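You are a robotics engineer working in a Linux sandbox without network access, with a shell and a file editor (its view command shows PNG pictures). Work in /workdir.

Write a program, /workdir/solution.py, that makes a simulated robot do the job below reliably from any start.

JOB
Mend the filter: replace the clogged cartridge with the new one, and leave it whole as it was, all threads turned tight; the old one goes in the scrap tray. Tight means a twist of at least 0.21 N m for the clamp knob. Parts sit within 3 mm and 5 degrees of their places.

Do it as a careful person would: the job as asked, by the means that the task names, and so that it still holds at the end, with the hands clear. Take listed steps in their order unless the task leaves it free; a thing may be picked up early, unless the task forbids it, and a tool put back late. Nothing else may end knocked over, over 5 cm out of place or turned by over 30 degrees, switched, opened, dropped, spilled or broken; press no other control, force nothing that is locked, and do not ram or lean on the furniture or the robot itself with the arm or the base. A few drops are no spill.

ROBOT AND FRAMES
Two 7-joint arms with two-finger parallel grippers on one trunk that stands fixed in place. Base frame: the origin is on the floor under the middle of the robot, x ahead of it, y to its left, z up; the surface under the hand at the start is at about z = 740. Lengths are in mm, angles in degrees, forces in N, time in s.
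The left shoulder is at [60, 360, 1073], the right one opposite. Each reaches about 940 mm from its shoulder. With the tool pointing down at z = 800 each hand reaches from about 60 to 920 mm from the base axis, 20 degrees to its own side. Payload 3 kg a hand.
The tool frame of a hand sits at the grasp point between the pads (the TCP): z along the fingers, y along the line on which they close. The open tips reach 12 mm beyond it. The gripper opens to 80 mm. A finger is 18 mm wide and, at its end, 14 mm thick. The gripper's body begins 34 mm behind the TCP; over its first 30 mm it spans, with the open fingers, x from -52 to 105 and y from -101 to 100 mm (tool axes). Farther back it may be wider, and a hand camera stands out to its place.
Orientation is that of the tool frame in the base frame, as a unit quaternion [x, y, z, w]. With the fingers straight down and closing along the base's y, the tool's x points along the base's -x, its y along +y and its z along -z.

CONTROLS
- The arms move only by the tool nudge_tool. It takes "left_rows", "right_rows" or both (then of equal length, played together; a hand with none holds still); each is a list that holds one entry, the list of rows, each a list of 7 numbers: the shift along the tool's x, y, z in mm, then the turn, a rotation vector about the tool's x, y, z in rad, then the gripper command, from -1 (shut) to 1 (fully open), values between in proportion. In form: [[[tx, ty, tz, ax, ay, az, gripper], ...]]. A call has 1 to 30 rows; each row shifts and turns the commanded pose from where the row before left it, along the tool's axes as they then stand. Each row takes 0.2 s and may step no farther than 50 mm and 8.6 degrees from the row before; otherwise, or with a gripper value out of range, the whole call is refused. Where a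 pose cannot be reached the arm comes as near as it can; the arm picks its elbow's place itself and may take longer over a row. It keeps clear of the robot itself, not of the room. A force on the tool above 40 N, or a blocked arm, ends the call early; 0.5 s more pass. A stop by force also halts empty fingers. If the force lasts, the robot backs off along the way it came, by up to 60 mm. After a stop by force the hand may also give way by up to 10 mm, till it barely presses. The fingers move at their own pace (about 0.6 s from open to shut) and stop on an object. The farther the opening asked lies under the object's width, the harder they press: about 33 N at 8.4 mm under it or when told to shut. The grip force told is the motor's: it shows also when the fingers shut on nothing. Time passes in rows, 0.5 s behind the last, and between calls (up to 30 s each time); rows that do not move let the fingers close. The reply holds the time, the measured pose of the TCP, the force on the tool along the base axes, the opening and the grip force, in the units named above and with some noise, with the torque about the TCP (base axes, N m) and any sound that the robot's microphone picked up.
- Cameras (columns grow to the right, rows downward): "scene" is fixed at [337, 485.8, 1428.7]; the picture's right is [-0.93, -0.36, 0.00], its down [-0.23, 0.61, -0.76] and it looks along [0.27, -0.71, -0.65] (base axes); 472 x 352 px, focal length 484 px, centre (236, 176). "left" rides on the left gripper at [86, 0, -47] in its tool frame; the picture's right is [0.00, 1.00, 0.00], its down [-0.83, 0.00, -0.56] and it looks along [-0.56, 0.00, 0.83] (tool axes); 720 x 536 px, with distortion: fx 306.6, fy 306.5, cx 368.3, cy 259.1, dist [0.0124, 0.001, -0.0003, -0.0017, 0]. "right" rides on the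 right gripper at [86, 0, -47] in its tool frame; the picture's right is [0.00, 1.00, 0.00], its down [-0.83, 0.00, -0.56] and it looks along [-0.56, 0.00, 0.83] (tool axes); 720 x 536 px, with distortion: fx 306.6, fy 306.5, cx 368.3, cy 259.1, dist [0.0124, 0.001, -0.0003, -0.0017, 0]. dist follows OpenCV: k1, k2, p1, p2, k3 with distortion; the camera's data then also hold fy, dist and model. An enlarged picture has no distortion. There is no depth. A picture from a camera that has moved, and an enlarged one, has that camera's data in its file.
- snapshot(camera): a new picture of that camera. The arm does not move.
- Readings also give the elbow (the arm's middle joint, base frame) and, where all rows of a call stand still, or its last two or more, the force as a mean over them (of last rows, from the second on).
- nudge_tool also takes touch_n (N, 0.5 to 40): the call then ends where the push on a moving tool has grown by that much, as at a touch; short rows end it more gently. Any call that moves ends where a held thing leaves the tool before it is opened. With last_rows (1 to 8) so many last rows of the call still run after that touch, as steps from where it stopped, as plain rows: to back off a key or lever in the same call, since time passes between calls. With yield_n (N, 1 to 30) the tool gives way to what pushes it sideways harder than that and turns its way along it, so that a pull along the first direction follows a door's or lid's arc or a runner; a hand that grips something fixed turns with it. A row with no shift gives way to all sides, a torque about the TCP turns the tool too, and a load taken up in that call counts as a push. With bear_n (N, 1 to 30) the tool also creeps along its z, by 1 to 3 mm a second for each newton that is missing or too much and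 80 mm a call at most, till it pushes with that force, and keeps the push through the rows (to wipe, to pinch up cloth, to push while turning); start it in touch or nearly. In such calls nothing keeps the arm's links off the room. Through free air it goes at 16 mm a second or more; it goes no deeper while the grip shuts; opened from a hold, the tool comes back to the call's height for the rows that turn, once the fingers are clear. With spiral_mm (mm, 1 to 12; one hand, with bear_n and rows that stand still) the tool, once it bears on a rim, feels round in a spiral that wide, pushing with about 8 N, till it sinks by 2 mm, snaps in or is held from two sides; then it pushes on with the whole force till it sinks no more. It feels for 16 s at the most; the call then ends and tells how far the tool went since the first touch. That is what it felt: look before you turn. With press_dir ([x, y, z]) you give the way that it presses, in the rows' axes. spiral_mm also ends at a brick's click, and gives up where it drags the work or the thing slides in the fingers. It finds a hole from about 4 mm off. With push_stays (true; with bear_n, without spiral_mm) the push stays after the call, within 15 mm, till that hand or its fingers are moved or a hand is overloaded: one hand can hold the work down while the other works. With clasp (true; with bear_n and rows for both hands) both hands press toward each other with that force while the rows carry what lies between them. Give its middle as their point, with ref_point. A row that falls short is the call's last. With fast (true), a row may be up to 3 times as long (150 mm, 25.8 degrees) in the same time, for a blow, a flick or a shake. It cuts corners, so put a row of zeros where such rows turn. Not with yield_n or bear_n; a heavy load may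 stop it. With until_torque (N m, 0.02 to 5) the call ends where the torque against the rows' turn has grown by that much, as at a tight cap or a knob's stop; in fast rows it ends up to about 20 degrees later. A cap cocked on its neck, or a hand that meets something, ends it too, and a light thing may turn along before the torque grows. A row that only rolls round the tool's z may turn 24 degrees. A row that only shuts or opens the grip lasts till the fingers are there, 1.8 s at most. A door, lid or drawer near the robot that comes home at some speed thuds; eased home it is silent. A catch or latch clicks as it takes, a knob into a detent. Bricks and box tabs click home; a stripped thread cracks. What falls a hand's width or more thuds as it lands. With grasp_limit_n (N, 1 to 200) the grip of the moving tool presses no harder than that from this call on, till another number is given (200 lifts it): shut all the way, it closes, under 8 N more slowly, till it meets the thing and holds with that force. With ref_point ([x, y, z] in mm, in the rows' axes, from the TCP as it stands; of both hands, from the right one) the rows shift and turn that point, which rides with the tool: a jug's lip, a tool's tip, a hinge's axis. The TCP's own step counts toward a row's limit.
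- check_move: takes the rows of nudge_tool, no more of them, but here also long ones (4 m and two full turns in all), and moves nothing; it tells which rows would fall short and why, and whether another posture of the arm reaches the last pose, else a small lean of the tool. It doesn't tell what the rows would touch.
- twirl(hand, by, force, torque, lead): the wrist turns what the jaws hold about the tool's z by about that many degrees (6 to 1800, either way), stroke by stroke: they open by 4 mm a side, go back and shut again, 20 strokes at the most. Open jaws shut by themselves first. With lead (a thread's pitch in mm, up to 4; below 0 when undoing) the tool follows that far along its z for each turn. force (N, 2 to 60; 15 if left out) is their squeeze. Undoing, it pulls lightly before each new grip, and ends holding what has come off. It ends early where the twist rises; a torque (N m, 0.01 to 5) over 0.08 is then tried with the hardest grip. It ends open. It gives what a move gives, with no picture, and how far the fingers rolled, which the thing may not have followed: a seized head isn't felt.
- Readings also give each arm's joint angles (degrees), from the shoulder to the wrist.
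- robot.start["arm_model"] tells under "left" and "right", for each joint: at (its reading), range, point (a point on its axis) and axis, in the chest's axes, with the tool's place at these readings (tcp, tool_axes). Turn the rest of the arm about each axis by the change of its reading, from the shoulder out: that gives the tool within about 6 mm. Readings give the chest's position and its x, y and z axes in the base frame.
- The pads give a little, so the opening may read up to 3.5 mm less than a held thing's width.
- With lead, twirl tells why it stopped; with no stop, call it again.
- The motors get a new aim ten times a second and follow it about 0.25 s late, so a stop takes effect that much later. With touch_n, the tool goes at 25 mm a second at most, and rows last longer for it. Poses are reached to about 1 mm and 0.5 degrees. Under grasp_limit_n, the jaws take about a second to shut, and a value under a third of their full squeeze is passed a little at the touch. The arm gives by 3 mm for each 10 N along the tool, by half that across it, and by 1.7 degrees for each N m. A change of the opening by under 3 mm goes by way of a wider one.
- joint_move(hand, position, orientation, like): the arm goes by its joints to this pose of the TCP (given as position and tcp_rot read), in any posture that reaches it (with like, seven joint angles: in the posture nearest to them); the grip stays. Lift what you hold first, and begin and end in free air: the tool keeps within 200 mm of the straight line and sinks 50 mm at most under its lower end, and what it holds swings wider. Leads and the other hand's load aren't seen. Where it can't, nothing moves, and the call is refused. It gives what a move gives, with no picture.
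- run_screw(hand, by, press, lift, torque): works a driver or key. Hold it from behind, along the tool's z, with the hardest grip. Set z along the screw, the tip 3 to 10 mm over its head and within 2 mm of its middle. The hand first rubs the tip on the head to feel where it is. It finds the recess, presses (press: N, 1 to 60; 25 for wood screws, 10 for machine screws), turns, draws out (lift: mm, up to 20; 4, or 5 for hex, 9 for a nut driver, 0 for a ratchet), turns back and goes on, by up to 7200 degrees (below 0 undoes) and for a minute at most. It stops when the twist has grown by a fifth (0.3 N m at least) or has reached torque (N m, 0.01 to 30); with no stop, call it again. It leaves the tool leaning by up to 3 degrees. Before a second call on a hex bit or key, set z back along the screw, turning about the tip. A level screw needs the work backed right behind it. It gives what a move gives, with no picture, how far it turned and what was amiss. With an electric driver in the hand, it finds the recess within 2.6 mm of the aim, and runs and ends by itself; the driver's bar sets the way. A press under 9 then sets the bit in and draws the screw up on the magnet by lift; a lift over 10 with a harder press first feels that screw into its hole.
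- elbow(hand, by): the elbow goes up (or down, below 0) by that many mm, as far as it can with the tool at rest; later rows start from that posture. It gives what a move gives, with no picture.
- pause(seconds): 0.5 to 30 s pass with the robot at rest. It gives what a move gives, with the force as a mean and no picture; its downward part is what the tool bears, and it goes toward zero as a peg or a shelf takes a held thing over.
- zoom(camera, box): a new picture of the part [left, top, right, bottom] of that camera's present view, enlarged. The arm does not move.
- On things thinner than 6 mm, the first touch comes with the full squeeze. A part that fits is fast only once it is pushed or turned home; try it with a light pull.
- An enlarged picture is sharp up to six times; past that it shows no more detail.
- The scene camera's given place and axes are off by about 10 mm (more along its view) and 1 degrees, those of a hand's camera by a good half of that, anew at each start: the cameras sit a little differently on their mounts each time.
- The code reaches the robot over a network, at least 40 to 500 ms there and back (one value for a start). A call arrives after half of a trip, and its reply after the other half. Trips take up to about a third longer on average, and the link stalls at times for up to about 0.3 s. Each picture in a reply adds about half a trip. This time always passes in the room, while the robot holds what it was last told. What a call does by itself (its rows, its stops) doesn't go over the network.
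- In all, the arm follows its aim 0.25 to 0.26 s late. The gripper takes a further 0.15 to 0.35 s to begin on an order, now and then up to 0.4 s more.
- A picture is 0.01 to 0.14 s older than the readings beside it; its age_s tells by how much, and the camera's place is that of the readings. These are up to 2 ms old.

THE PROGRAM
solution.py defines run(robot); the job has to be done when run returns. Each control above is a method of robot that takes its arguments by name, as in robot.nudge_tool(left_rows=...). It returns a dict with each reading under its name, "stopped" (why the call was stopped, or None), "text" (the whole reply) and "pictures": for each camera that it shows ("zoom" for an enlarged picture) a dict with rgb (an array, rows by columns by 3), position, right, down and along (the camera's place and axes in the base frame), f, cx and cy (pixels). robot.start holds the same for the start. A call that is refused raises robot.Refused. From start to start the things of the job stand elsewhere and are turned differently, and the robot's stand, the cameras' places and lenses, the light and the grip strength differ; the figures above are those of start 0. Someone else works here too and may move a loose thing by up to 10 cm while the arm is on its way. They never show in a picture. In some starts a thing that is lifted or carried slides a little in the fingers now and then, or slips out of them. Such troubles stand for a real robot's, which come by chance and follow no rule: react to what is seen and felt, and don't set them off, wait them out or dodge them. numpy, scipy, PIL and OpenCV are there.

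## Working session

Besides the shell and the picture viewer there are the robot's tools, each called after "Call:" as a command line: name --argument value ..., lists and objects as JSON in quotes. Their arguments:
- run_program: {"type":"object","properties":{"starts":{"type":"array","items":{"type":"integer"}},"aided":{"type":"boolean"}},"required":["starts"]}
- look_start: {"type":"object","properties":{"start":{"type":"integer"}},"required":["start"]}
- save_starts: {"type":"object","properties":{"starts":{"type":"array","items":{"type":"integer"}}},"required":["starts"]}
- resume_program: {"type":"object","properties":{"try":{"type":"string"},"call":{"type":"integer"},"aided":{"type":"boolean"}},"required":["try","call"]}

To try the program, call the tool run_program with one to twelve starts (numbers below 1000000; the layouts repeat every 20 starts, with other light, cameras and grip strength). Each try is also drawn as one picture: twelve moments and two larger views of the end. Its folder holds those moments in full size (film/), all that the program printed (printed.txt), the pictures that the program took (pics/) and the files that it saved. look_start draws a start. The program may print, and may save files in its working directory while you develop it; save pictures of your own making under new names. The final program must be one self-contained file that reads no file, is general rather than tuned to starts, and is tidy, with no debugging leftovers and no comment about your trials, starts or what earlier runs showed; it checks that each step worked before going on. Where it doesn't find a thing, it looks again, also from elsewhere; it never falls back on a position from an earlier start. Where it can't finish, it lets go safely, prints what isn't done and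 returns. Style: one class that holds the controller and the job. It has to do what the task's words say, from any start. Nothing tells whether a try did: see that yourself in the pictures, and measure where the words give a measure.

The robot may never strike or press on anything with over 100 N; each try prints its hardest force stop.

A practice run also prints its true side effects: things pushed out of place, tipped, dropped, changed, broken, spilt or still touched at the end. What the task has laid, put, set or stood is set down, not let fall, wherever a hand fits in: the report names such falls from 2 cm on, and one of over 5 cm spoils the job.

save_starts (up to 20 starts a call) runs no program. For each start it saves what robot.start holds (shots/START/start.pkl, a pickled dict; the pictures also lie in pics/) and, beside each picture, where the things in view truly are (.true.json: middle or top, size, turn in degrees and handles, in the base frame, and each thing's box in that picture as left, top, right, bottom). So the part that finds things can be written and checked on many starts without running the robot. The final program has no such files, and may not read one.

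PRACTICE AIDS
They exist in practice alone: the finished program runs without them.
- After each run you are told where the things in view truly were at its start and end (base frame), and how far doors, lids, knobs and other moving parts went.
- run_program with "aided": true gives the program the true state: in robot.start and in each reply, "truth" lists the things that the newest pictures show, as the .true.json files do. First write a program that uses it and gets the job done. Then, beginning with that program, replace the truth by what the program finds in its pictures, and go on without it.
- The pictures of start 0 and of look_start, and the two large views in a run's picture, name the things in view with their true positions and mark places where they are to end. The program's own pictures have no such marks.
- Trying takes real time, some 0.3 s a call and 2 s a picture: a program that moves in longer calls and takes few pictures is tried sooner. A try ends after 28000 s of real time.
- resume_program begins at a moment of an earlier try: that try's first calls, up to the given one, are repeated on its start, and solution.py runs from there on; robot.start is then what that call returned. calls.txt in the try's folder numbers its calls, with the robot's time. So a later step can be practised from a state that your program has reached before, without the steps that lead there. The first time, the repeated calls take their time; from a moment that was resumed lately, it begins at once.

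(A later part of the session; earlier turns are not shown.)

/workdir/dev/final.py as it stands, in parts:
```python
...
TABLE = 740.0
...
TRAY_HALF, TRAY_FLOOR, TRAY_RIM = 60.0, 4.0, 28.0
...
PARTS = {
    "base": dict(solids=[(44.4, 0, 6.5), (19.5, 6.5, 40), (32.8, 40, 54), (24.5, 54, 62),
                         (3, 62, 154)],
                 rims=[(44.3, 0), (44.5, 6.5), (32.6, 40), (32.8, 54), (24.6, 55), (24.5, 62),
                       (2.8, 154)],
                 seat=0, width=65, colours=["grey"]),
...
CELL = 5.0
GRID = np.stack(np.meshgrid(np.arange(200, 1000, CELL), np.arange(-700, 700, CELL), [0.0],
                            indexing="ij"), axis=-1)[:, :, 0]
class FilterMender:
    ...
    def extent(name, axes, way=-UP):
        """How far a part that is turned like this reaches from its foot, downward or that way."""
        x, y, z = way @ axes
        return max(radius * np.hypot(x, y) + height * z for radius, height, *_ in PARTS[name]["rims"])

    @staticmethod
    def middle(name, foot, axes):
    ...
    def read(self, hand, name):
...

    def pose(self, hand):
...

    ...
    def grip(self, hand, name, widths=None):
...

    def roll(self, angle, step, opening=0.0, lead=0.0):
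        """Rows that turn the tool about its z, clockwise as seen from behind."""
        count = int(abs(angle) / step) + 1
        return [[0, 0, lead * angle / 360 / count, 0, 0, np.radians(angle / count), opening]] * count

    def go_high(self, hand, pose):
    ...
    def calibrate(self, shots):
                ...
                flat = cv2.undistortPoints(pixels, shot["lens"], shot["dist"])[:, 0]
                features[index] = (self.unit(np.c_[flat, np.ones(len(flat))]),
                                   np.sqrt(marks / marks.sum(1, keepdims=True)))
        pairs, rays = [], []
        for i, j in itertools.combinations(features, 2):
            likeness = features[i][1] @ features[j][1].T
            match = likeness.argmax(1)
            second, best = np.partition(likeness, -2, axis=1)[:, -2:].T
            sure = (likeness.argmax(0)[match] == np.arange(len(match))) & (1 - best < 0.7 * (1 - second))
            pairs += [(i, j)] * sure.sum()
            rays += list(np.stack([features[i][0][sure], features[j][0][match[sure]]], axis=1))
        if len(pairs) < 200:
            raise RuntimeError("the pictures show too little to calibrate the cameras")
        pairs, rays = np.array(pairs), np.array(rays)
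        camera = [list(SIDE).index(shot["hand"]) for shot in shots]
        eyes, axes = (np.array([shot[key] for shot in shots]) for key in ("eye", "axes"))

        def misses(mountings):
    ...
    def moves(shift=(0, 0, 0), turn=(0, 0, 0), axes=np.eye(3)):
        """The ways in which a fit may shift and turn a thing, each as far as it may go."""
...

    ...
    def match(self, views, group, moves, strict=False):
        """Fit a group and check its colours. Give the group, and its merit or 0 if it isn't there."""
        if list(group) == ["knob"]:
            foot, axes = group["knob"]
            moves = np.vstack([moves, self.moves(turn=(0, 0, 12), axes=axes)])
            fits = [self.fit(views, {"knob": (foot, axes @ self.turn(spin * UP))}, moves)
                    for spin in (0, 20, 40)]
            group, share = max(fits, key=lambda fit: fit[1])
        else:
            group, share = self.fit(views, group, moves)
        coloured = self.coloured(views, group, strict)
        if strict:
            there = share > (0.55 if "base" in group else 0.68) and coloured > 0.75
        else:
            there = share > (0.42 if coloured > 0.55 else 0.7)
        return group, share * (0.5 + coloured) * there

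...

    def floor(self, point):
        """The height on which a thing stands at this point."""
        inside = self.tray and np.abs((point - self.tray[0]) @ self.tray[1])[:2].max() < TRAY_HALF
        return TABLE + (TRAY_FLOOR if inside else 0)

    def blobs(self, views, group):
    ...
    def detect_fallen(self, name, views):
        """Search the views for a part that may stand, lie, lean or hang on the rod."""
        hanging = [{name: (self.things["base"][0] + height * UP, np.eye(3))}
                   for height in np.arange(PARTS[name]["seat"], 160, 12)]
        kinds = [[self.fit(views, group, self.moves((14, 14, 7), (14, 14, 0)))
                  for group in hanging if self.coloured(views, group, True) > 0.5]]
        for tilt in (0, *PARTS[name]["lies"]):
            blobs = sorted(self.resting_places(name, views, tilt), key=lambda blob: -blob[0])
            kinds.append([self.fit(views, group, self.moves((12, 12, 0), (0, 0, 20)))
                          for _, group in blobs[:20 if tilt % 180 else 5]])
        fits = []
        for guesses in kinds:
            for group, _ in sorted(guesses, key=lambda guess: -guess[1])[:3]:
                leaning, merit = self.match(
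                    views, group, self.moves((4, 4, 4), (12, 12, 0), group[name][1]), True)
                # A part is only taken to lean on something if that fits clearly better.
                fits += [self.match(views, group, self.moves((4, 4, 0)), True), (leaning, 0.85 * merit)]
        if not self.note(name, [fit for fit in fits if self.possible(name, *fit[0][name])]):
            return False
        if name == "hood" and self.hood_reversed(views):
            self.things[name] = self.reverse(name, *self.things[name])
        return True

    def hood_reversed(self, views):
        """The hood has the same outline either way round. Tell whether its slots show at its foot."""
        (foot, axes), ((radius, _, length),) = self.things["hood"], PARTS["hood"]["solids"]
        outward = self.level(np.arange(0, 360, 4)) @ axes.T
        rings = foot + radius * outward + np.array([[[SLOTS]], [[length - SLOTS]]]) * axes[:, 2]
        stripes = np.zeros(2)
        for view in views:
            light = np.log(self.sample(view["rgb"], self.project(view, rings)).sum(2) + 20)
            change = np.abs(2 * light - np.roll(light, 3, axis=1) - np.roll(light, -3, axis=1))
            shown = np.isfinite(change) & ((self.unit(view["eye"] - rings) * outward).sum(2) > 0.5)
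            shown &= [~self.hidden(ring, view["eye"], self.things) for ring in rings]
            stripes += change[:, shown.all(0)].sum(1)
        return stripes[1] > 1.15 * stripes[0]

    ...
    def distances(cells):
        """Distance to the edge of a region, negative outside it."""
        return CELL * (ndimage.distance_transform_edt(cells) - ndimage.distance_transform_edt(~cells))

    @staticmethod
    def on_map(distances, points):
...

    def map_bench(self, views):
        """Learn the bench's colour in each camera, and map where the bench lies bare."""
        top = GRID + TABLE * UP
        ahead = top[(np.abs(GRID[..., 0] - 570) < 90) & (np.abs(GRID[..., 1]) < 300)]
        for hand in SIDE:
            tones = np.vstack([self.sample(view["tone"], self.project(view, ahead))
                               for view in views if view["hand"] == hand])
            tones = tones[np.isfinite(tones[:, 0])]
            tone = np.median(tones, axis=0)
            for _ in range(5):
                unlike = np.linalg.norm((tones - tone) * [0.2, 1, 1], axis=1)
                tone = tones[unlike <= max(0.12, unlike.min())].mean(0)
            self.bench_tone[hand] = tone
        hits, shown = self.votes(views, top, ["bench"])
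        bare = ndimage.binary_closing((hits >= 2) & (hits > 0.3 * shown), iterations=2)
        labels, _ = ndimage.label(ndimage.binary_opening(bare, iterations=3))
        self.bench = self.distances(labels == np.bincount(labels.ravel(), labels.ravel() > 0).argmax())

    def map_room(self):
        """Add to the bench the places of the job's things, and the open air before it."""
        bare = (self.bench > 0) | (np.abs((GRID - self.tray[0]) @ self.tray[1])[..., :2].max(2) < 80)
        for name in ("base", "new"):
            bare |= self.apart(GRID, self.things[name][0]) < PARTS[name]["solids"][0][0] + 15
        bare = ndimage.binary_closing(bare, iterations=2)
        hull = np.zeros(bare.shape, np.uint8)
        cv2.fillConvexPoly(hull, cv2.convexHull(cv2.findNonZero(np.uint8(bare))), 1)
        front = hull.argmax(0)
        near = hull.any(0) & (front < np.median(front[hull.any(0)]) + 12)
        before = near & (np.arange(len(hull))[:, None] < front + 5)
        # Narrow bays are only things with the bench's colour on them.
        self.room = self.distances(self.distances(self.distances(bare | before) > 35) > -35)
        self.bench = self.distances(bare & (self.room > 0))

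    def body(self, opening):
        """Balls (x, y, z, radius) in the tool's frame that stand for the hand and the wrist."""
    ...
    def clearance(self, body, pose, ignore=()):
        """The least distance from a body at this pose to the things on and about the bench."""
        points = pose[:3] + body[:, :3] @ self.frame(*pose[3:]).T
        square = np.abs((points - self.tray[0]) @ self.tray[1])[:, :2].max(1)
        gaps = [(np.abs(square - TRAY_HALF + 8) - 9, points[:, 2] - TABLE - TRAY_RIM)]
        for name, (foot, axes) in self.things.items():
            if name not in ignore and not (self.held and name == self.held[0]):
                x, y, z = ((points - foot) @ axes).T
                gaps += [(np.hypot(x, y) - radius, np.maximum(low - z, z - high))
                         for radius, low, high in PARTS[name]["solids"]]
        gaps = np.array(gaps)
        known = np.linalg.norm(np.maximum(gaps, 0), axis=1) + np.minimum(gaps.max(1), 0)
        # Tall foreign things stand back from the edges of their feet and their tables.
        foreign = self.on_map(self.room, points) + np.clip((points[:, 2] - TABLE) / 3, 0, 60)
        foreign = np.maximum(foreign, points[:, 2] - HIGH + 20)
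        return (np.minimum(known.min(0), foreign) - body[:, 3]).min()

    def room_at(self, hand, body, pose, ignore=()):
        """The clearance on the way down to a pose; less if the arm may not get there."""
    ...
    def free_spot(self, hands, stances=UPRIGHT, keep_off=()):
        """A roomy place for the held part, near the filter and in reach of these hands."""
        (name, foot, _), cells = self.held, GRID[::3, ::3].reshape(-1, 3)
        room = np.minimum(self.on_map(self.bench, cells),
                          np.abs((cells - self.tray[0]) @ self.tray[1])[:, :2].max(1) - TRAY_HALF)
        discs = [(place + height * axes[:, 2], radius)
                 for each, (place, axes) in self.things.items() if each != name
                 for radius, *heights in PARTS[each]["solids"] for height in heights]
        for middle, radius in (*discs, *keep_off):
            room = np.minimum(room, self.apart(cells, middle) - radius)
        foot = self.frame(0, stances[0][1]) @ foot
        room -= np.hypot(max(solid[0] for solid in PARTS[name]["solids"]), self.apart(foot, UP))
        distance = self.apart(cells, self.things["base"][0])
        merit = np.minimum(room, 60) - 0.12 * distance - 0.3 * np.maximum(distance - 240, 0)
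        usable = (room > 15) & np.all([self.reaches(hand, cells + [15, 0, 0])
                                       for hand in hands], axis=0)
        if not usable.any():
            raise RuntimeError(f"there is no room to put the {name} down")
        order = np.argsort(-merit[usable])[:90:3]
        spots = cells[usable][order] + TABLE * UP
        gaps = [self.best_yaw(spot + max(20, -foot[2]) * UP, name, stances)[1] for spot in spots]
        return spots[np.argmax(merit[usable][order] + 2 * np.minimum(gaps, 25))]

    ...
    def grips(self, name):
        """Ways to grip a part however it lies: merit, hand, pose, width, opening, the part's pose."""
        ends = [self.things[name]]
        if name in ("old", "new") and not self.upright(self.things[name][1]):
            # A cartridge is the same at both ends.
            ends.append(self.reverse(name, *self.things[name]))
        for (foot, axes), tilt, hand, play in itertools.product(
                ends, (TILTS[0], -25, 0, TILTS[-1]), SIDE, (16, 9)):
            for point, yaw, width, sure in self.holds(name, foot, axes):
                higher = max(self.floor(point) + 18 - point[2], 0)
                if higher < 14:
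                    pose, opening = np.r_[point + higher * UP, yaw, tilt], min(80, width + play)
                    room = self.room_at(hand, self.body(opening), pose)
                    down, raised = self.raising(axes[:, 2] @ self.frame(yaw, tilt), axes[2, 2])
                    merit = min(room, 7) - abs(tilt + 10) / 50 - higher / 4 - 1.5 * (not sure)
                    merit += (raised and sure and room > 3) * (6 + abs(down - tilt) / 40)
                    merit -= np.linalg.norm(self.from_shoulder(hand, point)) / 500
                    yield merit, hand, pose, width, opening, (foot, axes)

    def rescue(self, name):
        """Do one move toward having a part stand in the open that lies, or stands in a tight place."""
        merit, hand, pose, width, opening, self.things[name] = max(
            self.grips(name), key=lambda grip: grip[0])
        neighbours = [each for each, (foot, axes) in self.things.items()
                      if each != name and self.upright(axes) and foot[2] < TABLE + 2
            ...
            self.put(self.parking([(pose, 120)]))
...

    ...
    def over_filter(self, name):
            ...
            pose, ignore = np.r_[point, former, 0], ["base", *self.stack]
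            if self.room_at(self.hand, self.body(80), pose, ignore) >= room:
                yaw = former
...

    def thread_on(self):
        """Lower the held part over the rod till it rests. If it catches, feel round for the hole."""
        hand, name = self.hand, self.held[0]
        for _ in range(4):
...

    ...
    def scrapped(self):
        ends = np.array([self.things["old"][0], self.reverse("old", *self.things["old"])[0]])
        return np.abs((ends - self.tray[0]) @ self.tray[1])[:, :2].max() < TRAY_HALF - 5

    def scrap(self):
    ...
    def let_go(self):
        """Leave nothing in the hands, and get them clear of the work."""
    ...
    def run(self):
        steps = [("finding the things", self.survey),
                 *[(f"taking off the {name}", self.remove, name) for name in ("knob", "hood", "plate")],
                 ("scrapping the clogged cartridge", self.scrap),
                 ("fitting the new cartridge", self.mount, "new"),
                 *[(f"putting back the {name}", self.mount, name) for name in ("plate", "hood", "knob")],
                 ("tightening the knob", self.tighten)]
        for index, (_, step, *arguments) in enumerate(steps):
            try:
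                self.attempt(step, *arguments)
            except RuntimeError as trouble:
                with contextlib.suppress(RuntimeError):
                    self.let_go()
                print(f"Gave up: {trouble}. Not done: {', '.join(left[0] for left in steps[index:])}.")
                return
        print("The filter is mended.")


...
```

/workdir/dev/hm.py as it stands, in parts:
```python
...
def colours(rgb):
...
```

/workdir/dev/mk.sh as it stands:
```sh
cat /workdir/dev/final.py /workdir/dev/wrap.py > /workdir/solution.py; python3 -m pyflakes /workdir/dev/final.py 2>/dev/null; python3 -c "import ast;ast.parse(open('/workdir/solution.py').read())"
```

```bash
cd /workdir; cp dev/final.py dev/final_v6.py; python3 - <<'EOF'
p='dev/final.py'
s=open(p).read()
old='''        merit, hand, pose, width, opening, self.things[name] = max(
            self.grips(name), key=lambda grip: grip[0])
'''
new='''        grips = list(self.grips(name))
        if not grips:
            self.astray.add(name)
            raise RuntimeError(f"there is no way to grip the {name}")
        merit, hand, pose, width, opening, self.things[name] = max(grips, key=lambda grip: grip[0])
'''
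assert old in s
s=s.replace(old,new)
old='''            except RuntimeError as trouble:
                with contextlib.suppress(RuntimeError):
                    self.let_go()
'''
new='''            except Exception as trouble:
                with contextlib.suppress(Exception):
                    self.let_go()
'''
assert old in s
s=s.replace(old,new)
open(p,'w').write(s)
EOF
awk 'length>100{print FILENAME": "FNR": "length}' dev/final.py; cat dev/mk.sh; cat dev/wrap.py; cat dev/plan2.py; ls; ls runs 2>/dev/null | tail -5; nproc
```

```text
dev/final.py: 170: 102
dev/final.py: 294: 101
dev/final.py: 429: 105
dev/final.py: 580: 102
dev/final.py: 695: 104
dev/final.py: 703: 102
dev/final.py: 807: 102
dev/final.py: 831: 103
dev/final.py: 835: 101
dev/final.py: 1025: 102
dev/final.py: 1044: 103
dev/final.py: 1140: 101
dev/final.py: 1405: 104
dev/final.py: 1408: 105
dev/final.py: 1416: 103
cat /workdir/dev/final.py /workdir/dev/wrap.py > /workdir/solution.py; python3 -m pyflakes /workdir/dev/final.py 2>/dev/null; python3 -c "import ast;ast.parse(open('/workdir/solution.py').read())"


# ---- development wrapper
import time, pickle, traceback, sys
np.set_printoptions(precision=1,suppress=True,linewidth=200)
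T0=time.time(); LOG=open('log.txt','w',buffering=1)
def log(*a): print(*a,file=LOG)
NAMES={'knob':'clamp knob','hood':'filter hood','plate':'pressure plate','old':'clogged cartridge','new':'new cartridge','base':'filter base','tray':'scrap tray'}
class Dev(FilterMender):
    n=0; T={}; depth=0
    def call(s,name,**k):
        s.n+=1
        r=super().call(name,**k)
        for t in r.get('truth',[]): s.T[t['name']]=dict(t,n=s.n)
        f=sys._getframe(1); who=[]
        while f and f.f_code.co_name!='attempt':
            if f.f_code.co_name not in('play','w','call','snap'): who.append(f.f_code.co_name)
            f=f.f_back
        who='<'.join(who[:3])
        if name=='snapshot':
            h=k['camera']; p=dict(r['pictures'][h]); p.pop('rgb')
            pickle.dump(dict(hand=h,pic=p,pos=s.pose(h),width=s.read(h,'width'),truth=r.get('truth',[]),who=who,me={a:b for a,b in s.__dict__.items() if a in('things','stack','held','tray','hand','astray','mounting','bench_tone')}),open(f's{s.n:04d}.pkl','wb'))
            log(s.n,'snap',h,who); return r
        if name=='check_move': log(s.n,'check',list(k),r['text'][:150]); return r
        h=next((x for x in SIDE if x+'_rows' in k),k.get('hand',s.hand)); p,R=s.pose(h)
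        ex=[l[:130] for l in r['text'].split('\n') if not l.startswith(('left_','right_','chest','clock','left joints','right joints','stops so far'))]
        ex=[e.replace('the force on the tool changed by as much as was asked','TOUCH') for e in ex]
        log(s.n,f"t{r['clock']:.0f} W{time.time()-T0:.0f}",who,h[0],p,s.angles(R).round(0),'F',np.array(r.get(h+'_mean force',r[h+'_wrist_force'])),'Tz',r[h+'_torque'][2],'w',r[h+'_width'],*ex,'j',np.round(r[h+'_joint angles']).astype(int))
        return r
    def err(s,name):
        t=s.T.get(NAMES[name])
        if not t or t['n']!=s.n: return ''
        foot=s.tray[0] if name=='tray' else s.things[name][0]
        return 'ERR',foot-[*t['centre'][:2],t['foot_top_z'][0]],'tilt',t.get('tilt')
    def fit(s,*a):
        r=super().fit(*a); s.share=r[1]; return r
    def coloured(s,*a):
        s.col=super().coloured(*a); return s.col
    def match(s,views,group,moves,strict=False):
        r=super().match(views,group,moves,strict)
        if not strict or r[1]: log('    match',*group,'strict'*strict,round(s.share,2),round(s.col,2),'OK' if r[1] else 'NO',next(iter(r[0].values()))[0])
        return r
    def locate(s,name,views):
        r=super().locate(name,views); log('   locate',name,r,s.things[name][0],*s.err(name)); return r
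    def locate_tray(s,views):
        r=super().locate_tray(views); log('   tray',r,s.tray and s.tray[0],*(s.err('tray') if r else '')); return r
    def measure_load(s,view):
        super().measure_load(view); log('   load',s.held[0],s.held[1],*s.err(s.held[0]))
    def on_rod(s,name,h):
        r=super().on_rod(name,h); log('   on_rod',name,r,s.things[name][0],*s.err(name)); return r
    def map_room(s):
        super().map_room(); pickle.dump({k:v for k,v in s.__dict__.items() if k not in('robot','state')},open('survey.pkl','wb'))
    def wring(s):
        r=super().wring(); log('   WRING',r); return r
    def recover(s):
        log('RECOVER',s.astray,s.stack)
        try: super().recover()
        except RuntimeError as e: log('MISHAP in recover',e); raise
    def attempt(s,step,*a):
        def w(*a):
            log('STEP',step.__name__,*a); s.phase=step.__name__
            try: return step(*a)
            except RuntimeError as e: log('MISHAP',e); print('mishap:',step.__name__,*a,s.n,str(e)[:70]); raise
        return super().attempt(w,*a)
    def detect_fallen(s,name,views):
        r=super().detect_fallen(name,views); t=s.T.get(NAMES[name],{}); f,a=s.things[name]
        log('   fallen',name,len(views),r,f+a[:,2]*PARTS[name]['solids'][-1][2]/2,'axis',a[:,2].round(2).tolist(),'TRUE',t.get('centre'),t.get('tilt'),t.get('n')); return r
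    def grips(s,name):
        g=list(super().grips(name))
        for x in sorted(g,key=lambda g:-g[0])[:2]: log('   grip',round(x[0],1),*x[1:3],round(x[3]),round(x[4]))
        return g
    def plan_hold(s):
        r=super().plan_hold(); log('   plan',r); return r
    def hood_reversed(s,v):
        r=super().hood_reversed(v); log('   reversed',r); return r
    drops=None; phase=None
    def travel(s,point,yaw,tilt=0.):
        if s.state['clock']>3000: raise SystemError('dev time cap')
        if s.drops is None:
            b=s.things['base'][0]; k=min(PLAN,key=lambda k:np.hypot(*(b[:2]-k)))
            s.drops={(n,p):l for n,p,l in PLAN[k]} if np.hypot(*(b[:2]-k))<5 else {}; log('DROPS',s.drops); s.rng=np.random.default_rng(int(b[0]*100))
        key=s.held and (s.held[0],s.phase)
        if key in s.drops and s.apart(s.aim[s.hand][0],point)>60 and s.upright(s.things[s.held[0]][1]):
            lean=s.drops.pop(key); h=s.hand; name=key[0]; log('INJECT',key,lean); base=s.things['base'][0]
            if lean=='low':
                body=s.body(80); height=PARTS[name]['grip']*0.64+PARTS[name]['solids'][0][0]*0.77+8
                spot=s.free_spot([h],[(0,-50)])+height*UP
                for _ in range(200):
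                    p=np.r_[spot+[*s.rng.uniform(-30,30,2),0],s.rng.uniform(-180,180),-50]
                    if s.room_at(h,body,p)>12: break
                else: p=np.r_[spot,s.best_yaw(spot,name,[(0,-50)])[0],-50]
                super().travel(p,p[3],-50); s.feel(h,p,10); s.jaws(h,80); s.move(h,s.over(h,960),15)
            elif lean=='near':
                u=s.unit((s.free_spot([h])-base)*[1,1,0]); p=base+u*(PARTS[name]['solids'][-1][0]*0+70)
                super().travel(p,s.aimed(h)[3]); s.move(h,s.over(h,912)); s.jaws(h,50)
            else:
                if lean: s.move(h,np.r_[s.over(h,s.aim[h][0][2]+10),s.aimed(h)[3],-lean])
                st=s.aimed(h); rows=s.rows(h,s.waypoints(h,st,np.r_[point[:2],st[2:]],20,7.5)); k=max(1,int(s.rng.uniform(.45,.75)*len(rows)))
                for r in rows[max(k-3,0):]: r[6]=80
                with contextlib.suppress(RuntimeError): s.play(h,rows[:k+1])
            s.jaws(h,0); raise RuntimeError('injected drop')
        return super().travel(point,yaw,tilt)
PLAN={(0,0):[]}
def run(robot):
    try: Dev(robot).run()
    except Exception: log(traceback.format_exc()); raise
class Dev(Dev):
    fuse=None; left=3; rr=None
    def hold(s,name):
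        super().hold(name)
        if s.rr is None: s.rr=np.random.default_rng(int(abs(s.mounting['left'][0])*1e6))
        s.fuse=int(s.rr.integers(14,42)) if s.left>0 and s.rr.random()<0.45 and s.upright(s.things[name][1]) else None
    def play(s,hand,rows,**o):
        if s.held and s.fuse is not None and hand==s.hand and 'bear_n' not in o:
            if s.fuse<len(rows):
                k=s.fuse; s.fuse=None; s.left-=1; name=s.held[0]
                rows=[np.array(r,float) for r in rows[:k+3]]
                for r in rows[max(k-2,0):]: r[6]=s.read(hand,'width')+12
                with contextlib.suppress(RuntimeError): super().play(hand,rows)
                log('INJECT',name,s.phase,s.pose(hand)[0]); s.jaws(hand,0)
                if s.read(hand,'width')>10: s.jaws(hand,80); s.move(hand,s.over(hand,1030),12); s.jaws(hand,0)
                raise RuntimeError('drop '+name)
            s.fuse-=len(rows)
        return super().play(hand,rows,**o)
dev
pics
runs
shots
solution.py
start0
028_start311
028_start312
028_start313
028_start315
028_start319
2
```

```bash
cd /workdir; python3 - <<'EOF'
p='dev/final.py'
s=open(p).read()
def rep(old,new):
    global s
    assert s.count(old)==1,(s.count(old),old)
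    s=s.replace(old,new)
rep('''        return max(radius * np.hypot(x, y) + height * z for radius, height, *_ in PARTS[name]["rims"])
''','''        return max(radius * np.hypot(x, y) + height * z
                   for radius, height, *_ in PARTS[name]["rims"])
''')
rep('''        return [[0, 0, lead * angle / 360 / count, 0, 0, np.radians(angle / count), opening]] * count
''','''        each = angle / count
        return [[0, 0, lead * each / 360, 0, 0, np.radians(each), opening]] * count
''')
rep('''            sure = (likeness.argmax(0)[match] == np.arange(len(match))) & (1 - best < 0.7 * (1 - second))
''','''            mutual = likeness.argmax(0)[match] == np.arange(len(match))
            sure = mutual & (1 - best < 0.7 * (1 - second))
''')
rep('''        """Fit a group and check its colours. Give the group, and its merit or 0 if it isn't there."""
''','''        """Fit a group and check its colours. Give it, and its merit or 0 if it isn't there."""
''')
rep('''                fits += [self.match(views, group, self.moves((4, 4, 0)), True), (leaning, 0.85 * merit)]
''','''                fits += [self.match(views, group, self.moves((4, 4, 0)), True),
                         (leaning, 0.85 * merit)]
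''')
rep('''        """The hood has the same outline either way round. Tell whether its slots show at its foot."""
''','''        """The hood's outline is the same both ways. Tell whether its slots show at its foot."""
''')
rep('''        return CELL * (ndimage.distance_transform_edt(cells) - ndimage.distance_transform_edt(~cells))
''','''        inside, outside = map(ndimage.distance_transform_edt, (cells, ~cells))
        return CELL * (inside - outside)
''')
rep('''        self.bench = self.distances(labels == np.bincount(labels.ravel(), labels.ravel() > 0).argmax())
''','''        largest = np.bincount(labels.ravel(), labels.ravel() > 0).argmax()
        self.bench = self.distances(labels == largest)
''')
rep('''        bare = (self.bench > 0) | (np.abs((GRID - self.tray[0]) @ self.tray[1])[..., :2].max(2) < 80)
''','''        bare = (self.bench > 0) | (self.from_tray(GRID) < TRAY_HALF + 20)
''')
rep('''        inside = self.tray and np.abs((point - self.tray[0]) @ self.tray[1])[:2].max() < TRAY_HALF
        return TABLE + (TRAY_FLOOR if inside else 0)
''','''        return TABLE + (TRAY_FLOOR if self.tray and self.from_tray(point) < TRAY_HALF else 0)
''')
rep('''    def floor(self, point):
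''','''    def from_tray(self, points):
        """Distances from the tray's middle, along whichever of its sides they are longer."""
        return np.abs((points - self.tray[0]) @ self.tray[1])[..., :2].max(-1)

    def floor(self, point):
''')
rep('''        square = np.abs((points - self.tray[0]) @ self.tray[1])[:, :2].max(1)
        gaps = [(np.abs(square - TRAY_HALF + 8) - 9, points[:, 2] - TABLE - TRAY_RIM)]
''','''        gaps = [(np.abs(self.from_tray(points) - TRAY_HALF + 8) - 9,
                 points[:, 2] - TABLE - TRAY_RIM)]
''')
rep('''        room = np.minimum(self.on_map(self.bench, cells),
                          np.abs((cells - self.tray[0]) @ self.tray[1])[:, :2].max(1) - TRAY_HALF)
''','''        room = np.minimum(self.on_map(self.bench, cells), self.from_tray(cells) - TRAY_HALF)
''')
rep('''        return np.abs((ends - self.tray[0]) @ self.tray[1])[:, :2].max() < TRAY_HALF - 5
''','''        return self.from_tray(ends).max() < TRAY_HALF - 5
''')
rep('''        """Ways to grip a part however it lies: merit, hand, pose, width, opening, the part's pose."""
''','''        """Ways to grip a part however it lies: merit, hand, pose, width, opening, its own pose."""
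''')
rep('''        """Do one move toward having a part stand in the open that lies, or stands in a tight place."""
''','''        """Do one move toward standing a part in the open that lies, or is in a tight place."""
''')
rep('''        """Lower the held part over the rod till it rests. If it catches, feel round for the hole."""
''','''        """Lower the held part over the rod till it rests. If it catches, feel for the hole."""
''')
rep('''        steps = [("finding the things", self.survey),
                 *[(f"taking off the {name}", self.remove, name) for name in ("knob", "hood", "plate")],
                 ("scrapping the clogged cartridge", self.scrap),
                 ("fitting the new cartridge", self.mount, "new"),
                 *[(f"putting back the {name}", self.mount, name) for name in ("plate", "hood", "knob")],
                 ("tightening the knob", self.tighten)]
''','''        covers = ["knob", "hood", "plate"]
        steps = [("finding the things", self.survey),
                 *[(f"taking off the {name}", self.remove, name) for name in covers],
                 ("scrapping the clogged cartridge", self.scrap),
                 ("fitting the new cartridge", self.mount, "new"),
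                 *[(f"putting back the {name}", self.mount, name) for name in reversed(covers)],
                 ("tightening the knob", self.tighten)]
''')
rep('''                print(f"Gave up: {trouble}. Not done: {', '.join(left[0] for left in steps[index:])}.")
''','''                undone = ", ".join(each[0] for each in steps[index:])
                print(f"Gave up: {trouble}. Not done: {undone}.")
''')
open(p,'w').write(s)
EOF
awk 'length>100{print FILENAME": "FNR": "length}' dev/final.py
python3 - <<'EOF'
import ast,re
src=open('/workdir/dev/final.py').read()
t=ast.parse(src)
names=[n.name for n in ast.walk(t) if isinstance(n,ast.FunctionDef)]
for n in names:
    if len(re.findall(r'\b'+n+r'\b',src))<2: print('unused func',n)
for n in t.body:
    if isinstance(n,ast.Assign):
        for x in ast.walk(n.targets[0]):
            if isinstance(x,ast.Name) and len(re.findall(r'\b'+x.id+r'\b',src))<2: print('unused const',x.id)
# unused locals
for f in ast.walk(t):
    if isinstance(f,ast.FunctionDef):
        st={x.id for x in ast.walk(f) if isinstance(x,ast.Name) and isinstance(x.ctx,ast.Store)}|{a.arg for a in f.args.args}
        ld={x.id for x in ast.walk(f) if isinstance(x,ast.Name) and isinstance(x.ctx,ast.Load)}
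        u=st-ld-{'_','self'}
        if u: print(f.name,u)
EOF
sh dev/mk.sh; cat dev/plan2.py >> solution.py; python3 -c "import ast;ast.parse(open('/workdir/solution.py').read())"
```

```text
unused func __init__
```

Call:
run_program --starts '[309,311,301,303,306,314,316,318]' --aided true

```text
start 309: the program ran to its end; ended at 872 s after 393 calls; force stops 0; side effects: none; picture: runs/029_start309/film.png
truly, at the start (base frame, mm): filter base middle [623.0, -96.0, 817.0], turned -57.0 degrees; new cartridge middle [460.0, -3.0, 770.0], turned 66.0 degrees; filter hood middle [623.0, -96.0, 839.0], turned -57.0 degrees; clamp knob middle [623.0, -96.0, 897.0], turned -57.0 degrees; scrap top [515.0, -255.0, 744.0], turned -90.0 degrees; yellow thermometer middle [580.0, -500.0, 861.0], turned -90.0 degrees; dropping funnel middle [502.0, -500.0, 846.0], turned -90.0 degrees; bulb condenser middle [666.0, -500.0, 850.0], turned -90.0 degrees; scrap tray middle [515.0, -255.0, 754.0], turned -90.0 degrees; glassware holder middle [580.0, -500.0, 782.0], turned -90.0 degrees; leaflet middle [804.0, -12.0, 873.0], turned -88.0 degrees
truly, at the end (base frame, mm): filter base middle [625.0, -94.0, 817.0], turned -59.0 degrees; filter hood middle [625.0, -94.0, 839.0], turned -89.0 degrees; clamp knob middle [625.0, -94.0, 897.0], turned 42.0 degrees; clogged cartridge middle [514.0, -255.0, 774.0], turned -49.0 degrees; scrap top [515.0, -255.0, 744.0], turned -90.0 degrees; dropping funnel middle [502.0, -500.0, 846.0], turned -90.0 degrees; yellow thermometer middle [580.0, -500.0, 861.0], turned -90.0 degrees; bulb condenser middle [666.0, -500.0, 850.0], turned -90.0 degrees; scrap tray middle [515.0, -255.0, 754.0],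 turned -90.0 degrees; glassware holder middle [580.0, -500.0, 782.0], turned -90.0 degrees
mishap: remove hood 114 drop hood
mishap: mount new 173 the new isn't between the fingers
mishap: mount new 197 drop new
mishap: mount plate 249 drop plate
The filter is mended.

start 311: the program ran to its end; ended at 993 s after 422 calls; force stops 0; side effects: none; picture: runs/029_start311/film.png
truly, at the start (base frame, mm): filter base middle [626.0, 21.0, 817.0], turned -166.0 degrees; new cartridge middle [593.0, 123.0, 770.0], turned -25.0 degrees; filter hood middle [626.0, 21.0, 839.0], turned -166.0 degrees; clamp knob middle [626.0, 21.0, 897.0], turned -166.0 degrees; scrap top [565.0, -155.0, 744.0], turned -90.0 degrees; yellow thermometer middle [630.0, -400.0, 861.0], turned -90.0 degrees; dropping funnel middle [552.0, -400.0, 846.0], turned -90.0 degrees; bulb condenser middle [716.0, -400.0, 850.0], turned -90.0 degrees; scrap tray middle [565.0, -155.0, 754.0], turned -90.0 degrees; leaflet middle [842.0, -29.0, 873.0], turned -99.0 degrees; glassware holder middle [630.0, -400.0, 782.0], turned -90.0 degrees
truly, at the end (base frame, mm): filter base middle [627.0, 24.0, 817.0], turned -167.0 degrees; filter hood middle [627.0, 24.0, 839.0], turned -137.0 degrees; clamp knob middle [627.0, 24.0, 897.0], turned -168.0 degrees; clogged cartridge middle [565.0, -156.0, 774.0], turned -134.0 degrees; scrap top [565.0, -155.0, 744.0], turned -90.0 degrees; dropping funnel middle [552.0, -400.0, 846.0], turned -90.0 degrees; yellow thermometer middle [630.0, -400.0, 861.0], turned -90.0 degrees; bulb condenser middle [716.0, -400.0, 850.0], turned -90.0 degrees
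mishap: remove plate 184 drop plate
mishap: mount new 236 something is in the right hand's way
mishap: mount plate 279 drop plate
mishap: mount knob 321 drop knob
The filter is mended.

start 301: the program ran to its end; ended at 860 s after 360 calls; force stops 0; side effects: none; picture: runs/029_start301/film.png
truly, at the start (base frame, mm): filter base middle [556.0, 2.0, 817.0], turned -141.0 degrees; new cartridge middle [651.0, 118.0, 770.0], turned 84.0 degrees; filter hood middle [556.0, 2.0, 839.0], turned -141.0 degrees; clamp knob middle [556.0, 2.0, 897.0], turned -141.0 degrees; scrap top [565.0, -205.0, 744.0], turned -90.0 degrees; yellow thermometer middle [630.0, -450.0, 861.0], turned -90.0 degrees; dropping funnel middle [552.0, -450.0, 846.0], turned -90.0 degrees; leaflet middle [868.0, 137.0, 873.0], turned -91.0 degrees; bulb condenser middle [716.0, -450.0, 850.0], turned -90.0 degrees; scrap tray middle [565.0, -205.0, 754.0], turned -90.0 degrees; glassware holder middle [630.0, -450.0, 782.0], turned -90.0 degrees
truly, at the end (base frame, mm): filter base middle [557.0, 7.0, 817.0], turned -138.0 degrees; filter hood middle [558.0, 6.0, 839.0], turned -130.0 degrees; clamp knob middle [557.0, 7.0, 897.0], turned 163.0 degrees; clogged cartridge middle [565.0, -206.0, 774.0], turned -135.0 degrees; scrap top [565.0, -205.0, 744.0], turned -90.0 degrees; dropping funnel middle [552.0, -450.0, 846.0], turned -90.0 degrees; yellow thermometer middle [630.0, -450.0, 861.0], turned -90.0 degrees; bulb condenser middle [716.0, -450.0, 850.0], turned -90.0 degrees; hose plug middle [355.0, 515.0, 747.0], turned -180.0 degrees
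mishap: remove hood 115 the right hand was stopped: stopped in row 25 (right hand): the held t
mishap: remove plate 143 drop plate
The filter is mended.

start 303: the program ran to its end; ended at 916 s after 377 calls; force stops 0; side effects: none; picture: runs/029_start303/film.png
truly, at the start (base frame, mm): filter base middle [609.0, 15.0, 817.0], turned -82.0 degrees; new cartridge middle [654.0, 275.0, 770.0], turned 87.0 degrees; filter hood middle [609.0, 15.0, 839.0], turned -82.0 degrees; clamp knob middle [609.0, 15.0, 897.0], turned -82.0 degrees; scrap top [515.0, -155.0, 744.0], turned -90.0 degrees; yellow thermometer middle [580.0, -400.0, 861.0], turned -90.0 degrees; bulb condenser middle [666.0, -400.0, 850.0], turned -90.0 degrees; dropping funnel middle [502.0, -400.0, 846.0], turned -90.0 degrees; scrap tray middle [515.0, -155.0, 754.0], turned -90.0 degrees; glassware holder middle [580.0, -400.0, 782.0], turned -90.0 degrees
truly, at the end (base frame, mm): filter base middle [609.0, 12.0, 817.0], turned -79.0 degrees; filter hood middle [608.0, 13.0, 839.0], turned -79.0 degrees; clamp knob middle [609.0, 12.0, 897.0], turned -66.0 degrees; clogged cartridge middle [514.0, -156.0, 774.0], turned -64.0 degrees; scrap top [515.0, -155.0, 744.0], turned -90.0 degrees; dropping funnel middle [502.0, -400.0, 846.0], turned -90.0 degrees; yellow thermometer middle [580.0, -400.0, 861.0], turned -90.0 degrees; bulb condenser middle [666.0, -400.0, 850.0], turned -90.0 degrees; glassware holder middle [580.0, -400.0, 782.0], turned -90.0 degrees
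mishap: remove knob 95 drop knob
mishap: remove hood 119 drop hood
mishap: remove plate 158 drop plate
The filter is mended.

start 306: the program ran to its end; ended at 976 s after 425 calls; force stops 0; side effects: none; picture: runs/029_start306/film.png
truly, at the start (base frame, mm): filter base middle [606.0, 56.0, 817.0], turned -103.0 degrees; new cartridge middle [712.0, 105.0, 770.0], turned -153.0 degrees; filter hood middle [606.0, 56.0, 839.0], turned -103.0 degrees; clamp knob middle [606.0, 56.0, 897.0], turned -103.0 degrees; scrap top [615.0, -155.0, 744.0], turned -90.0 degrees; dropping funnel middle [602.0, -400.0, 846.0], turned -90.0 degrees; scrap tray middle [615.0, -155.0, 754.0], turned -90.0 degrees; yellow thermometer middle [680.0, -400.0, 861.0], turned -90.0 degrees; bulb condenser middle [766.0, -400.0, 850.0], turned -90.0 degrees
truly, at the end (base frame, mm): filter base middle [606.0, 54.0, 817.0], turned -102.0 degrees; filter hood middle [606.0, 54.0, 839.0], turned -137.0 degrees; clamp knob middle [606.0, 54.0, 897.0], turned 104.0 degrees; clogged cartridge middle [616.0, -156.0, 774.0], turned 34.0 degrees; scrap top [615.0, -155.0, 744.0], turned -90.0 degrees; dropping funnel middle [602.0, -400.0, 846.0], turned -90.0 degrees; yellow thermometer middle [680.0, -400.0, 861.0], turned -90.0 degrees
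mishap: remove hood 110 drop hood
mishap: scrap 156 drop old
mishap: scrap 203 the old isn't between the fingers
mishap: mount new 252 drop new
The filter is mended.

start 314: the program ran to its end; ended at 895 s after 389 calls; force stops 0; side effects: none; picture: runs/029_start314/film.png
truly, at the start (base frame, mm): filter base middle [621.0, 43.0, 817.0], turned -144.0 degrees; new cartridge middle [630.0, 151.0, 770.0], turned 3.0 degrees; filter hood middle [621.0, 43.0, 839.0], turned -144.0 degrees; clamp knob middle [621.0, 43.0, 897.0], turned -144.0 degrees; scrap top [515.0, -105.0, 744.0], turned -90.0 degrees; dropping funnel middle [502.0, -350.0, 846.0], turned -90.0 degrees; yellow thermometer middle [580.0, -350.0, 861.0], turned -90.0 degrees; bulb condenser middle [666.0, -350.0, 850.0], turned -90.0 degrees; scrap tray middle [515.0, -105.0, 754.0], turned -90.0 degrees; glassware holder middle [580.0, -350.0, 782.0], turned -90.0 degrees; leaflet middle [808.0, 90.0, 873.0], turned -88.0 degrees
truly, at the end (base frame, mm): filter base middle [623.0, 40.0, 817.0], turned -150.0 degrees; filter hood middle [623.0, 40.0, 839.0], turned 173.0 degrees; clamp knob middle [623.0, 40.0, 897.0], turned -77.0 degrees; clogged cartridge middle [516.0, -105.0, 774.0], turned -154.0 degrees; scrap top [515.0, -105.0, 744.0], turned -90.0 degrees; dropping funnel middle [502.0, -350.0, 846.0], turned -90.0 degrees; yellow thermometer middle [580.0, -350.0, 861.0], turned -90.0 degrees; bulb condenser middle [666.0, -350.0, 850.0], turned -90.0 degrees; glassware holder middle [580.0, -350.0, 782.0], turned -90.0 degrees
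mishap: remove knob 120 drop knob
mishap: remove hood 148 drop hood
mishap: mount knob 284 drop knob
The filter is mended.

start 316: the program ran to its end; ended at 977 s after 406 calls; force stops 0; side effects: none; picture: runs/029_start316/film.png
truly, at the start (base frame, mm): filter base middle [544.0, 151.0, 817.0], turned -100.0 degrees; new cartridge middle [709.0, 201.0, 770.0], turned -10.0 degrees; filter hood middle [544.0, 151.0, 839.0], turned -100.0 degrees; clamp knob middle [544.0, 151.0, 897.0], turned -100.0 degrees; scrap top [630.0, -34.0, 744.0], turned -29.0 degrees; scrap tray middle [630.0, -34.0, 754.0], turned -29.0 degrees; leaflet middle [836.0, -57.0, 873.0], turned -90.0 degrees
truly, at the end (base frame, mm): filter base middle [542.0, 150.0, 817.0], turned -101.0 degrees; filter hood middle [542.0, 151.0, 839.0], turned -58.0 degrees; clamp knob middle [542.0, 150.0, 897.0], turned -127.0 degrees; clogged cartridge middle [633.0, -32.0, 774.0], turned -65.0 degrees; scrap top [630.0, -34.0, 744.0], turned -29.0 degrees; dropping funnel middle [502.0, -500.0, 846.0], turned -90.0 degrees; yellow thermometer middle [580.0, -500.0, 861.0], turned -90.0 degrees; bulb condenser middle [666.0, -500.0, 850.0], turned -90.0 degrees; glassware holder middle [580.0, -500.0, 782.0], turned -90.0 degrees
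mishap: remove knob 90 drop knob
mishap: remove knob 153 drop knob
mishap: remove hood 181 drop hood
The filter is mended.

start 318: the program ran to its end; ended at 955 s after 399 calls; force stops 0; side effects: none; picture: runs/029_start318/film.png
truly, at the start (base frame, mm): filter base middle [616.0, -92.0, 817.0], turned -12.0 degrees; new cartridge middle [714.0, 67.0, 770.0], turned 157.0 degrees; filter hood middle [616.0, -92.0, 839.0], turned -12.0 degrees; clamp knob middle [616.0, -92.0, 897.0], turned -12.0 degrees; scrap top [515.0, -305.0, 744.0], turned -90.0 degrees; scrap tray middle [515.0, -305.0, 754.0], turned -90.0 degrees; dropping funnel middle [502.0, -550.0, 846.0], turned -90.0 degrees; yellow thermometer middle [580.0, -550.0, 861.0], turned -90.0 degrees; bulb condenser middle [666.0, -550.0, 850.0], turned -90.0 degrees; leaflet middle [824.0, -196.0, 873.0], turned -91.0 degrees
truly, at the end (base frame, mm): filter base middle [610.0, -92.0, 817.0], turned -13.0 degrees; filter hood middle [609.0, -92.0, 839.0], turned -12.0 degrees; clamp knob middle [610.0, -92.0, 897.0], turned 114.0 degrees; clogged cartridge middle [517.0, -305.0, 774.0], turned 8.0 degrees; scrap top [515.0, -305.0, 744.0], turned -90.0 degrees; dropping funnel middle [502.0, -550.0, 846.0], turned -90.0 degrees; yellow thermometer middle [580.0, -550.0, 861.0], turned -90.0 degrees; bulb condenser middle [666.0, -550.0, 850.0], turned -90.0 degrees; scrap tray middle [515.0, -305.0, 754.0], turned -90.0 degrees
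mishap: remove knob 99 drop knob
mishap: remove plate 148 drop plate
mishap: scrap 177 drop old
The filter is mended.
```

```bash
cd /workdir; ls runs/029_start311 | head -8; grep -n "STEP" runs/029_start311/log.txt; awk '/STEP remove hood/,/STEP remove plate/' runs/029_start311/log.txt | cut -c1-150 | head -50; awk '/STEP mount hood/,/STEP mount knob/' runs/029_start311/log.txt | cut -c1-150 | head -60
```

```text
calls.txt
film
film.png
log.txt
pics
printed.txt
s0003.pkl
s0005.pkl
1:STEP survey
27:STEP remove knob
193:STEP remove hood
220:STEP remove plate
249:STEP remove plate
279:STEP scrap
312:STEP mount new
325:STEP mount new
369:STEP mount plate
409:STEP mount plate
410:STEP mount hood
450:STEP mount knob
490:STEP mount knob
530:STEP tighten
STEP remove hood
158 t392 W555 move<travel<travel r [625.8  25.1 936.9] [4. 0.] F [ 0.4 -0.5 -0.2] Tz -0.02 w 74.7 j [ 17  33  20  94 -14  56  38]
159 snap right look<sight<approach
    match base old plate hood  0.81 1.0 OK [626.2  24.4 740. ]
   locate hood True [626.2  24.4 795. ] ERR [1.2 0.4 0. ] tilt 0
160 t394 W557 move<take<remove r [625.1  23.7 936.7] [4. 0.] F [ 0.1 -0.1 -0. ] Tz 0.03 w 74.7 j [ 17  33  20  94 -14  55  38]
161 t398 W560 move<feel<take r [625.6  24.3 867.2] [4. 0.] F [-0.  -0.  -0.3] Tz -0.02 w 74.7 j [ 17  39  20  95 -17  49  40]
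162 snap right look<take<remove
    match hood  0.9 0.91 OK [626.2  24.3 795. ]
163 t400 W563 jaws<grip<take r [625.6  24.3 867.3] [4. 0.] F [ 0.  -0.1  0.2] Tz 0.01 w 56.9 j [ 17  39  20  95 -17  49  40]
164 t403 W566 move<take<remove r [626.6  24.3 880.3] [4. 0.] F [-0.  -0.2 -1.5] Tz -0.01 w 56.9 j [ 17  38  20  95 -16  50  40]
165 t406 W570 move<take<remove r [625.8  23.4 997.7] [4. 0.] F [-0.3 -0.1 -1.2] Tz 0.01 w 56.9 j [ 16  29  22  91 -12  62  37]
166 snap right look<take<remove
    match hood  0.9 0.94 OK [626.5  23.5 925.7]
   load hood [-0.7 -0.  72. ] ERR [1.5 0.5 0.7] tilt 0
167 t410 W577 move<travel<travel r [559.4 199.4 998.7] [3. 0.] F [-0.1  0.2 -1.5] Tz -0.02 w 56.9 j [ 34  44  22  67 -16  72  52]
168 t417 W583 move<lower<put r [559.2 199.9 849.7] [3. 0.] F [-0.7 -0.7 -2.2] Tz 0.01 w 56.9 j [ 34  54  21  72 -20  57  55]
169 t419 W586 move<lower<put r [559.3 200.9 820. ] [3. 0.] F [-0.1  0.3 -1.8] Tz 0.0 w 56.9 j [ 35  57  20  71 -20  55  55]
170 t422 W589 move<lower<put r [559.6 200.9 812.5] [3. 0.] F [-0.7 -0.8 -0.3] Tz 0.0 w 56.9 stopped in row 9 (right hand): TOUCH; the commanded pose n
171 snap right look<put<remove
    match hood  0.84 0.88 OK [560.1 201.1 740.6]
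   load hood [-0.4  0.2 71.9] ERR [1.1 0.1 0.6] tilt 0
172 t424 W592 jaws<release<put r [559.5 200.9 812.5] [3. 0.] F [ 0.   0.1 -0. ] Tz -0.04 w 72.9 j [ 35  57  20  71 -20  55  55]
173 t427 W594 move<release<put r [559.4 198.5 935.3] [3. 0.] F [ 0.  -0.1  0. ] Tz 0.04 w 72.9 j [ 34  47  21  72 -17  65  53]
174 snap right look<sight<put
    match hood  0.95 1.0 OK [559.9 201.1 740. ]
   locate hood True [559.9 201.1 740. ] ERR [0.9 0.1 0. ] tilt 0
STEP remove plate
STEP mount hood
287 t654 W775 move<travel<travel r [556.1 201.6 934.5] [ 4. -0.] F [-0.2  0.  -0.1] Tz -0.01 w 74.9 j [ 38  46  16  72 -13  64  51]
288 snap right look<sight<approach
    match hood  0.93 1.0 OK [559.7 200.8 740. ]
   locate hood True [559.7 200.8 740. ] ERR [ 0.7 -0.2  0. ] tilt 0
289 t656 W777 move<take<fetch r [557.  201.7 934.6] [ 4. -0.] F [ 0.2  0.3 -0.1] Tz -0.01 w 74.9 j [ 38  46  16  71 -13  64  51]
290 t662 W779 move<feel<take r [560.3 200.1 810.1] [ 4. -0.] F [-0.2 -0.1 -0.2] Tz 0.0 w 74.9 j [ 39  57  14  71 -14  54  51]
291 snap right look<take<fetch
    match hood  0.72 0.88 OK [560.3 200.7 740. ]
292 t664 W782 jaws<grip<take r [560.2 200.2 810.2] [ 3. -0.] F [ 0.1  0.  -0.1] Tz -0.04 w 57.2 j [ 39  57  14  71 -14  54  51]
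293 t666 W785 move<take<fetch r [559.1 200.5 821.6] [ 3. -0.] F [-0.3 -0.1 -1.7] Tz 0.02 w 57.2 j [ 39  55  14  72 -14  54  52]
294 t671 W790 move<take<fetch r [560.4 199.5 995.3] [ 3. -0.] F [ 0.3 -0.1 -1.4] Tz -0.02 w 57.2 j [ 37  43  18  67 -13  71  50]
295 snap right look<take<fetch
    match hood  0.86 0.94 OK [560.3 199.9 925.5]
   load hood [-0.1  0.4 69.8] ERR [ 1.3 -0.1  0.5] tilt 0
296 t674 W795 move<travel<travel r [626.3  25.4 991. ] [34.  0.] F [-0.  -0.4 -1.6] Tz 0.03 w 57.2 j [ 17  30  21  91 -12  61   7]
297 snap right look<sight<thread_on
    match hood  0.87 0.94 OK [626.5  25.7 920.8]
   load hood [-0.2  0.3 70.2] ERR [0.5 0.7 0.8] tilt 0
    match base new plate  0.81 0.92 OK [625.5  25.9 740. ]
   locate base True [625.5  25.9 740. ] ERR [0.5 0.9 0. ] tilt 0
298 t676 W798 move<settle<thread_on r [625.5  25.2 991.1] [34.  0.] F [ 0.1  0.2 -1.8] Tz 0.01 w 57.2 j [ 17  29  21  91 -12  61   7]
299 t682 W804 move<feel<thread_on r [623.1  24.5 881.9] [34.  0.] F [ 0.1 -0.  -1.5] Tz 0.01 w 57.2 j [ 18  37  19  96 -15  50   9]
300 snap right look<sight<thread_on
    match hood  0.88 0.92 OK [623.3  24.9 812. ]
   load hood [-0.3  0.4 69.9] ERR [1.3 0.9 0. ] tilt 0
    match base new plate  0.78 0.83 OK [625.7  25.7 740. ]
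   locate base True [625.7  25.7 740. ] ERR [0.7 0.7 0. ] tilt 0
301 t684 W806 move<settle<thread_on r [625.   25.3 883.4] [34.  0.] F [-0.1 -0.1 -1.7] Tz 0.02 w 57.2 j [ 18  38  19  95 -15  50   9]
302 t685 W808 move<settle<thread_on r [626.   25.7 883.9] [34.  0.] F [-0.2  0.1 -1.6] Tz 0.01 w 57.2 j [ 18  38  19  95 -15  50   9]
303 t686 W809 move<settle<thread_on r [626.   25.7 884. ] [34.  0.] F [ 0.1  0.  -1.6] Tz 0.01 w 57.2 j [ 18  38  19  95 -15  50   9]
304 t688 W811 move<settle<thread_on r [625.6  25.4 885.7] [34.  0.] F [ 0.3  0.  -1.6] Tz -0.01 w 57.2 j [ 18  37  19  95 -15  50   9]
305 t692 W815 move<thread_on<mount r [625.6  25.2 865.4] [34.  0.] F [ 0.4 -0.1 -0.4] Tz 0.02 w 57.2 stopped in row 17 (right hand): TOUCH; the comman
306 t693 W816 jaws<release<mount r [625.6  25.2 865.4] [34.  0.] F [-0.  -0.1  0. ] Tz -0.04 w 73.0 j [ 19  39  18  95 -15  48   9]
307 t696 W817 move<release<mount r [624.4  24.9 936.6] [34.  0.] F [0.  0.3 0.4] Tz 0.01 w 73.0 j [ 18  33  20  94 -13  55   8]
308 snap right look<on_rod<on_rod
    match base new plate  0.83 1.0 OK [626.   25.9 740. ]
   locate base True [626.   25.9 740. ] ERR [1.  0.9 0. ] tilt 0
    match hood  0.87 1.0 OK [625.7  25.5 794.5]
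   on_rod hood True [625.7  25.5 795. ] ERR [0.7 0.5 0. ] tilt 0
STEP mount knob
```

```bash
cd /workdir; python3 - <<'EOF'
p='dev/final.py'
s=open(p).read()
old="if self.room_at(self.hand, self.body(80), pose, ignore) >= room:"
new="if self.room_at(self.hand, self.body(80), pose, ignore) >= min(room, 15):"
assert s.count(old)==1
open(p,'w').write(s.replace(old,new))
EOF
cp dev/final.py dev/final_v7.py; cp dev/final.py solution.py; python3 -c "import solution; print('ok')"; grep -n -i -E "truth|open\(|pickle|print\(" solution.py; md5sum solution.py; df -h /workdir | tail -1
```

```text
ok
1426:                print(f"Gave up: {trouble}. Not done: {undone}.")
1428:        print("The filter is mended.")
55d7a7a96998e750d2bac47733464577  solution.py
/dev/vda        252G  4.1G   78G   6% /
```

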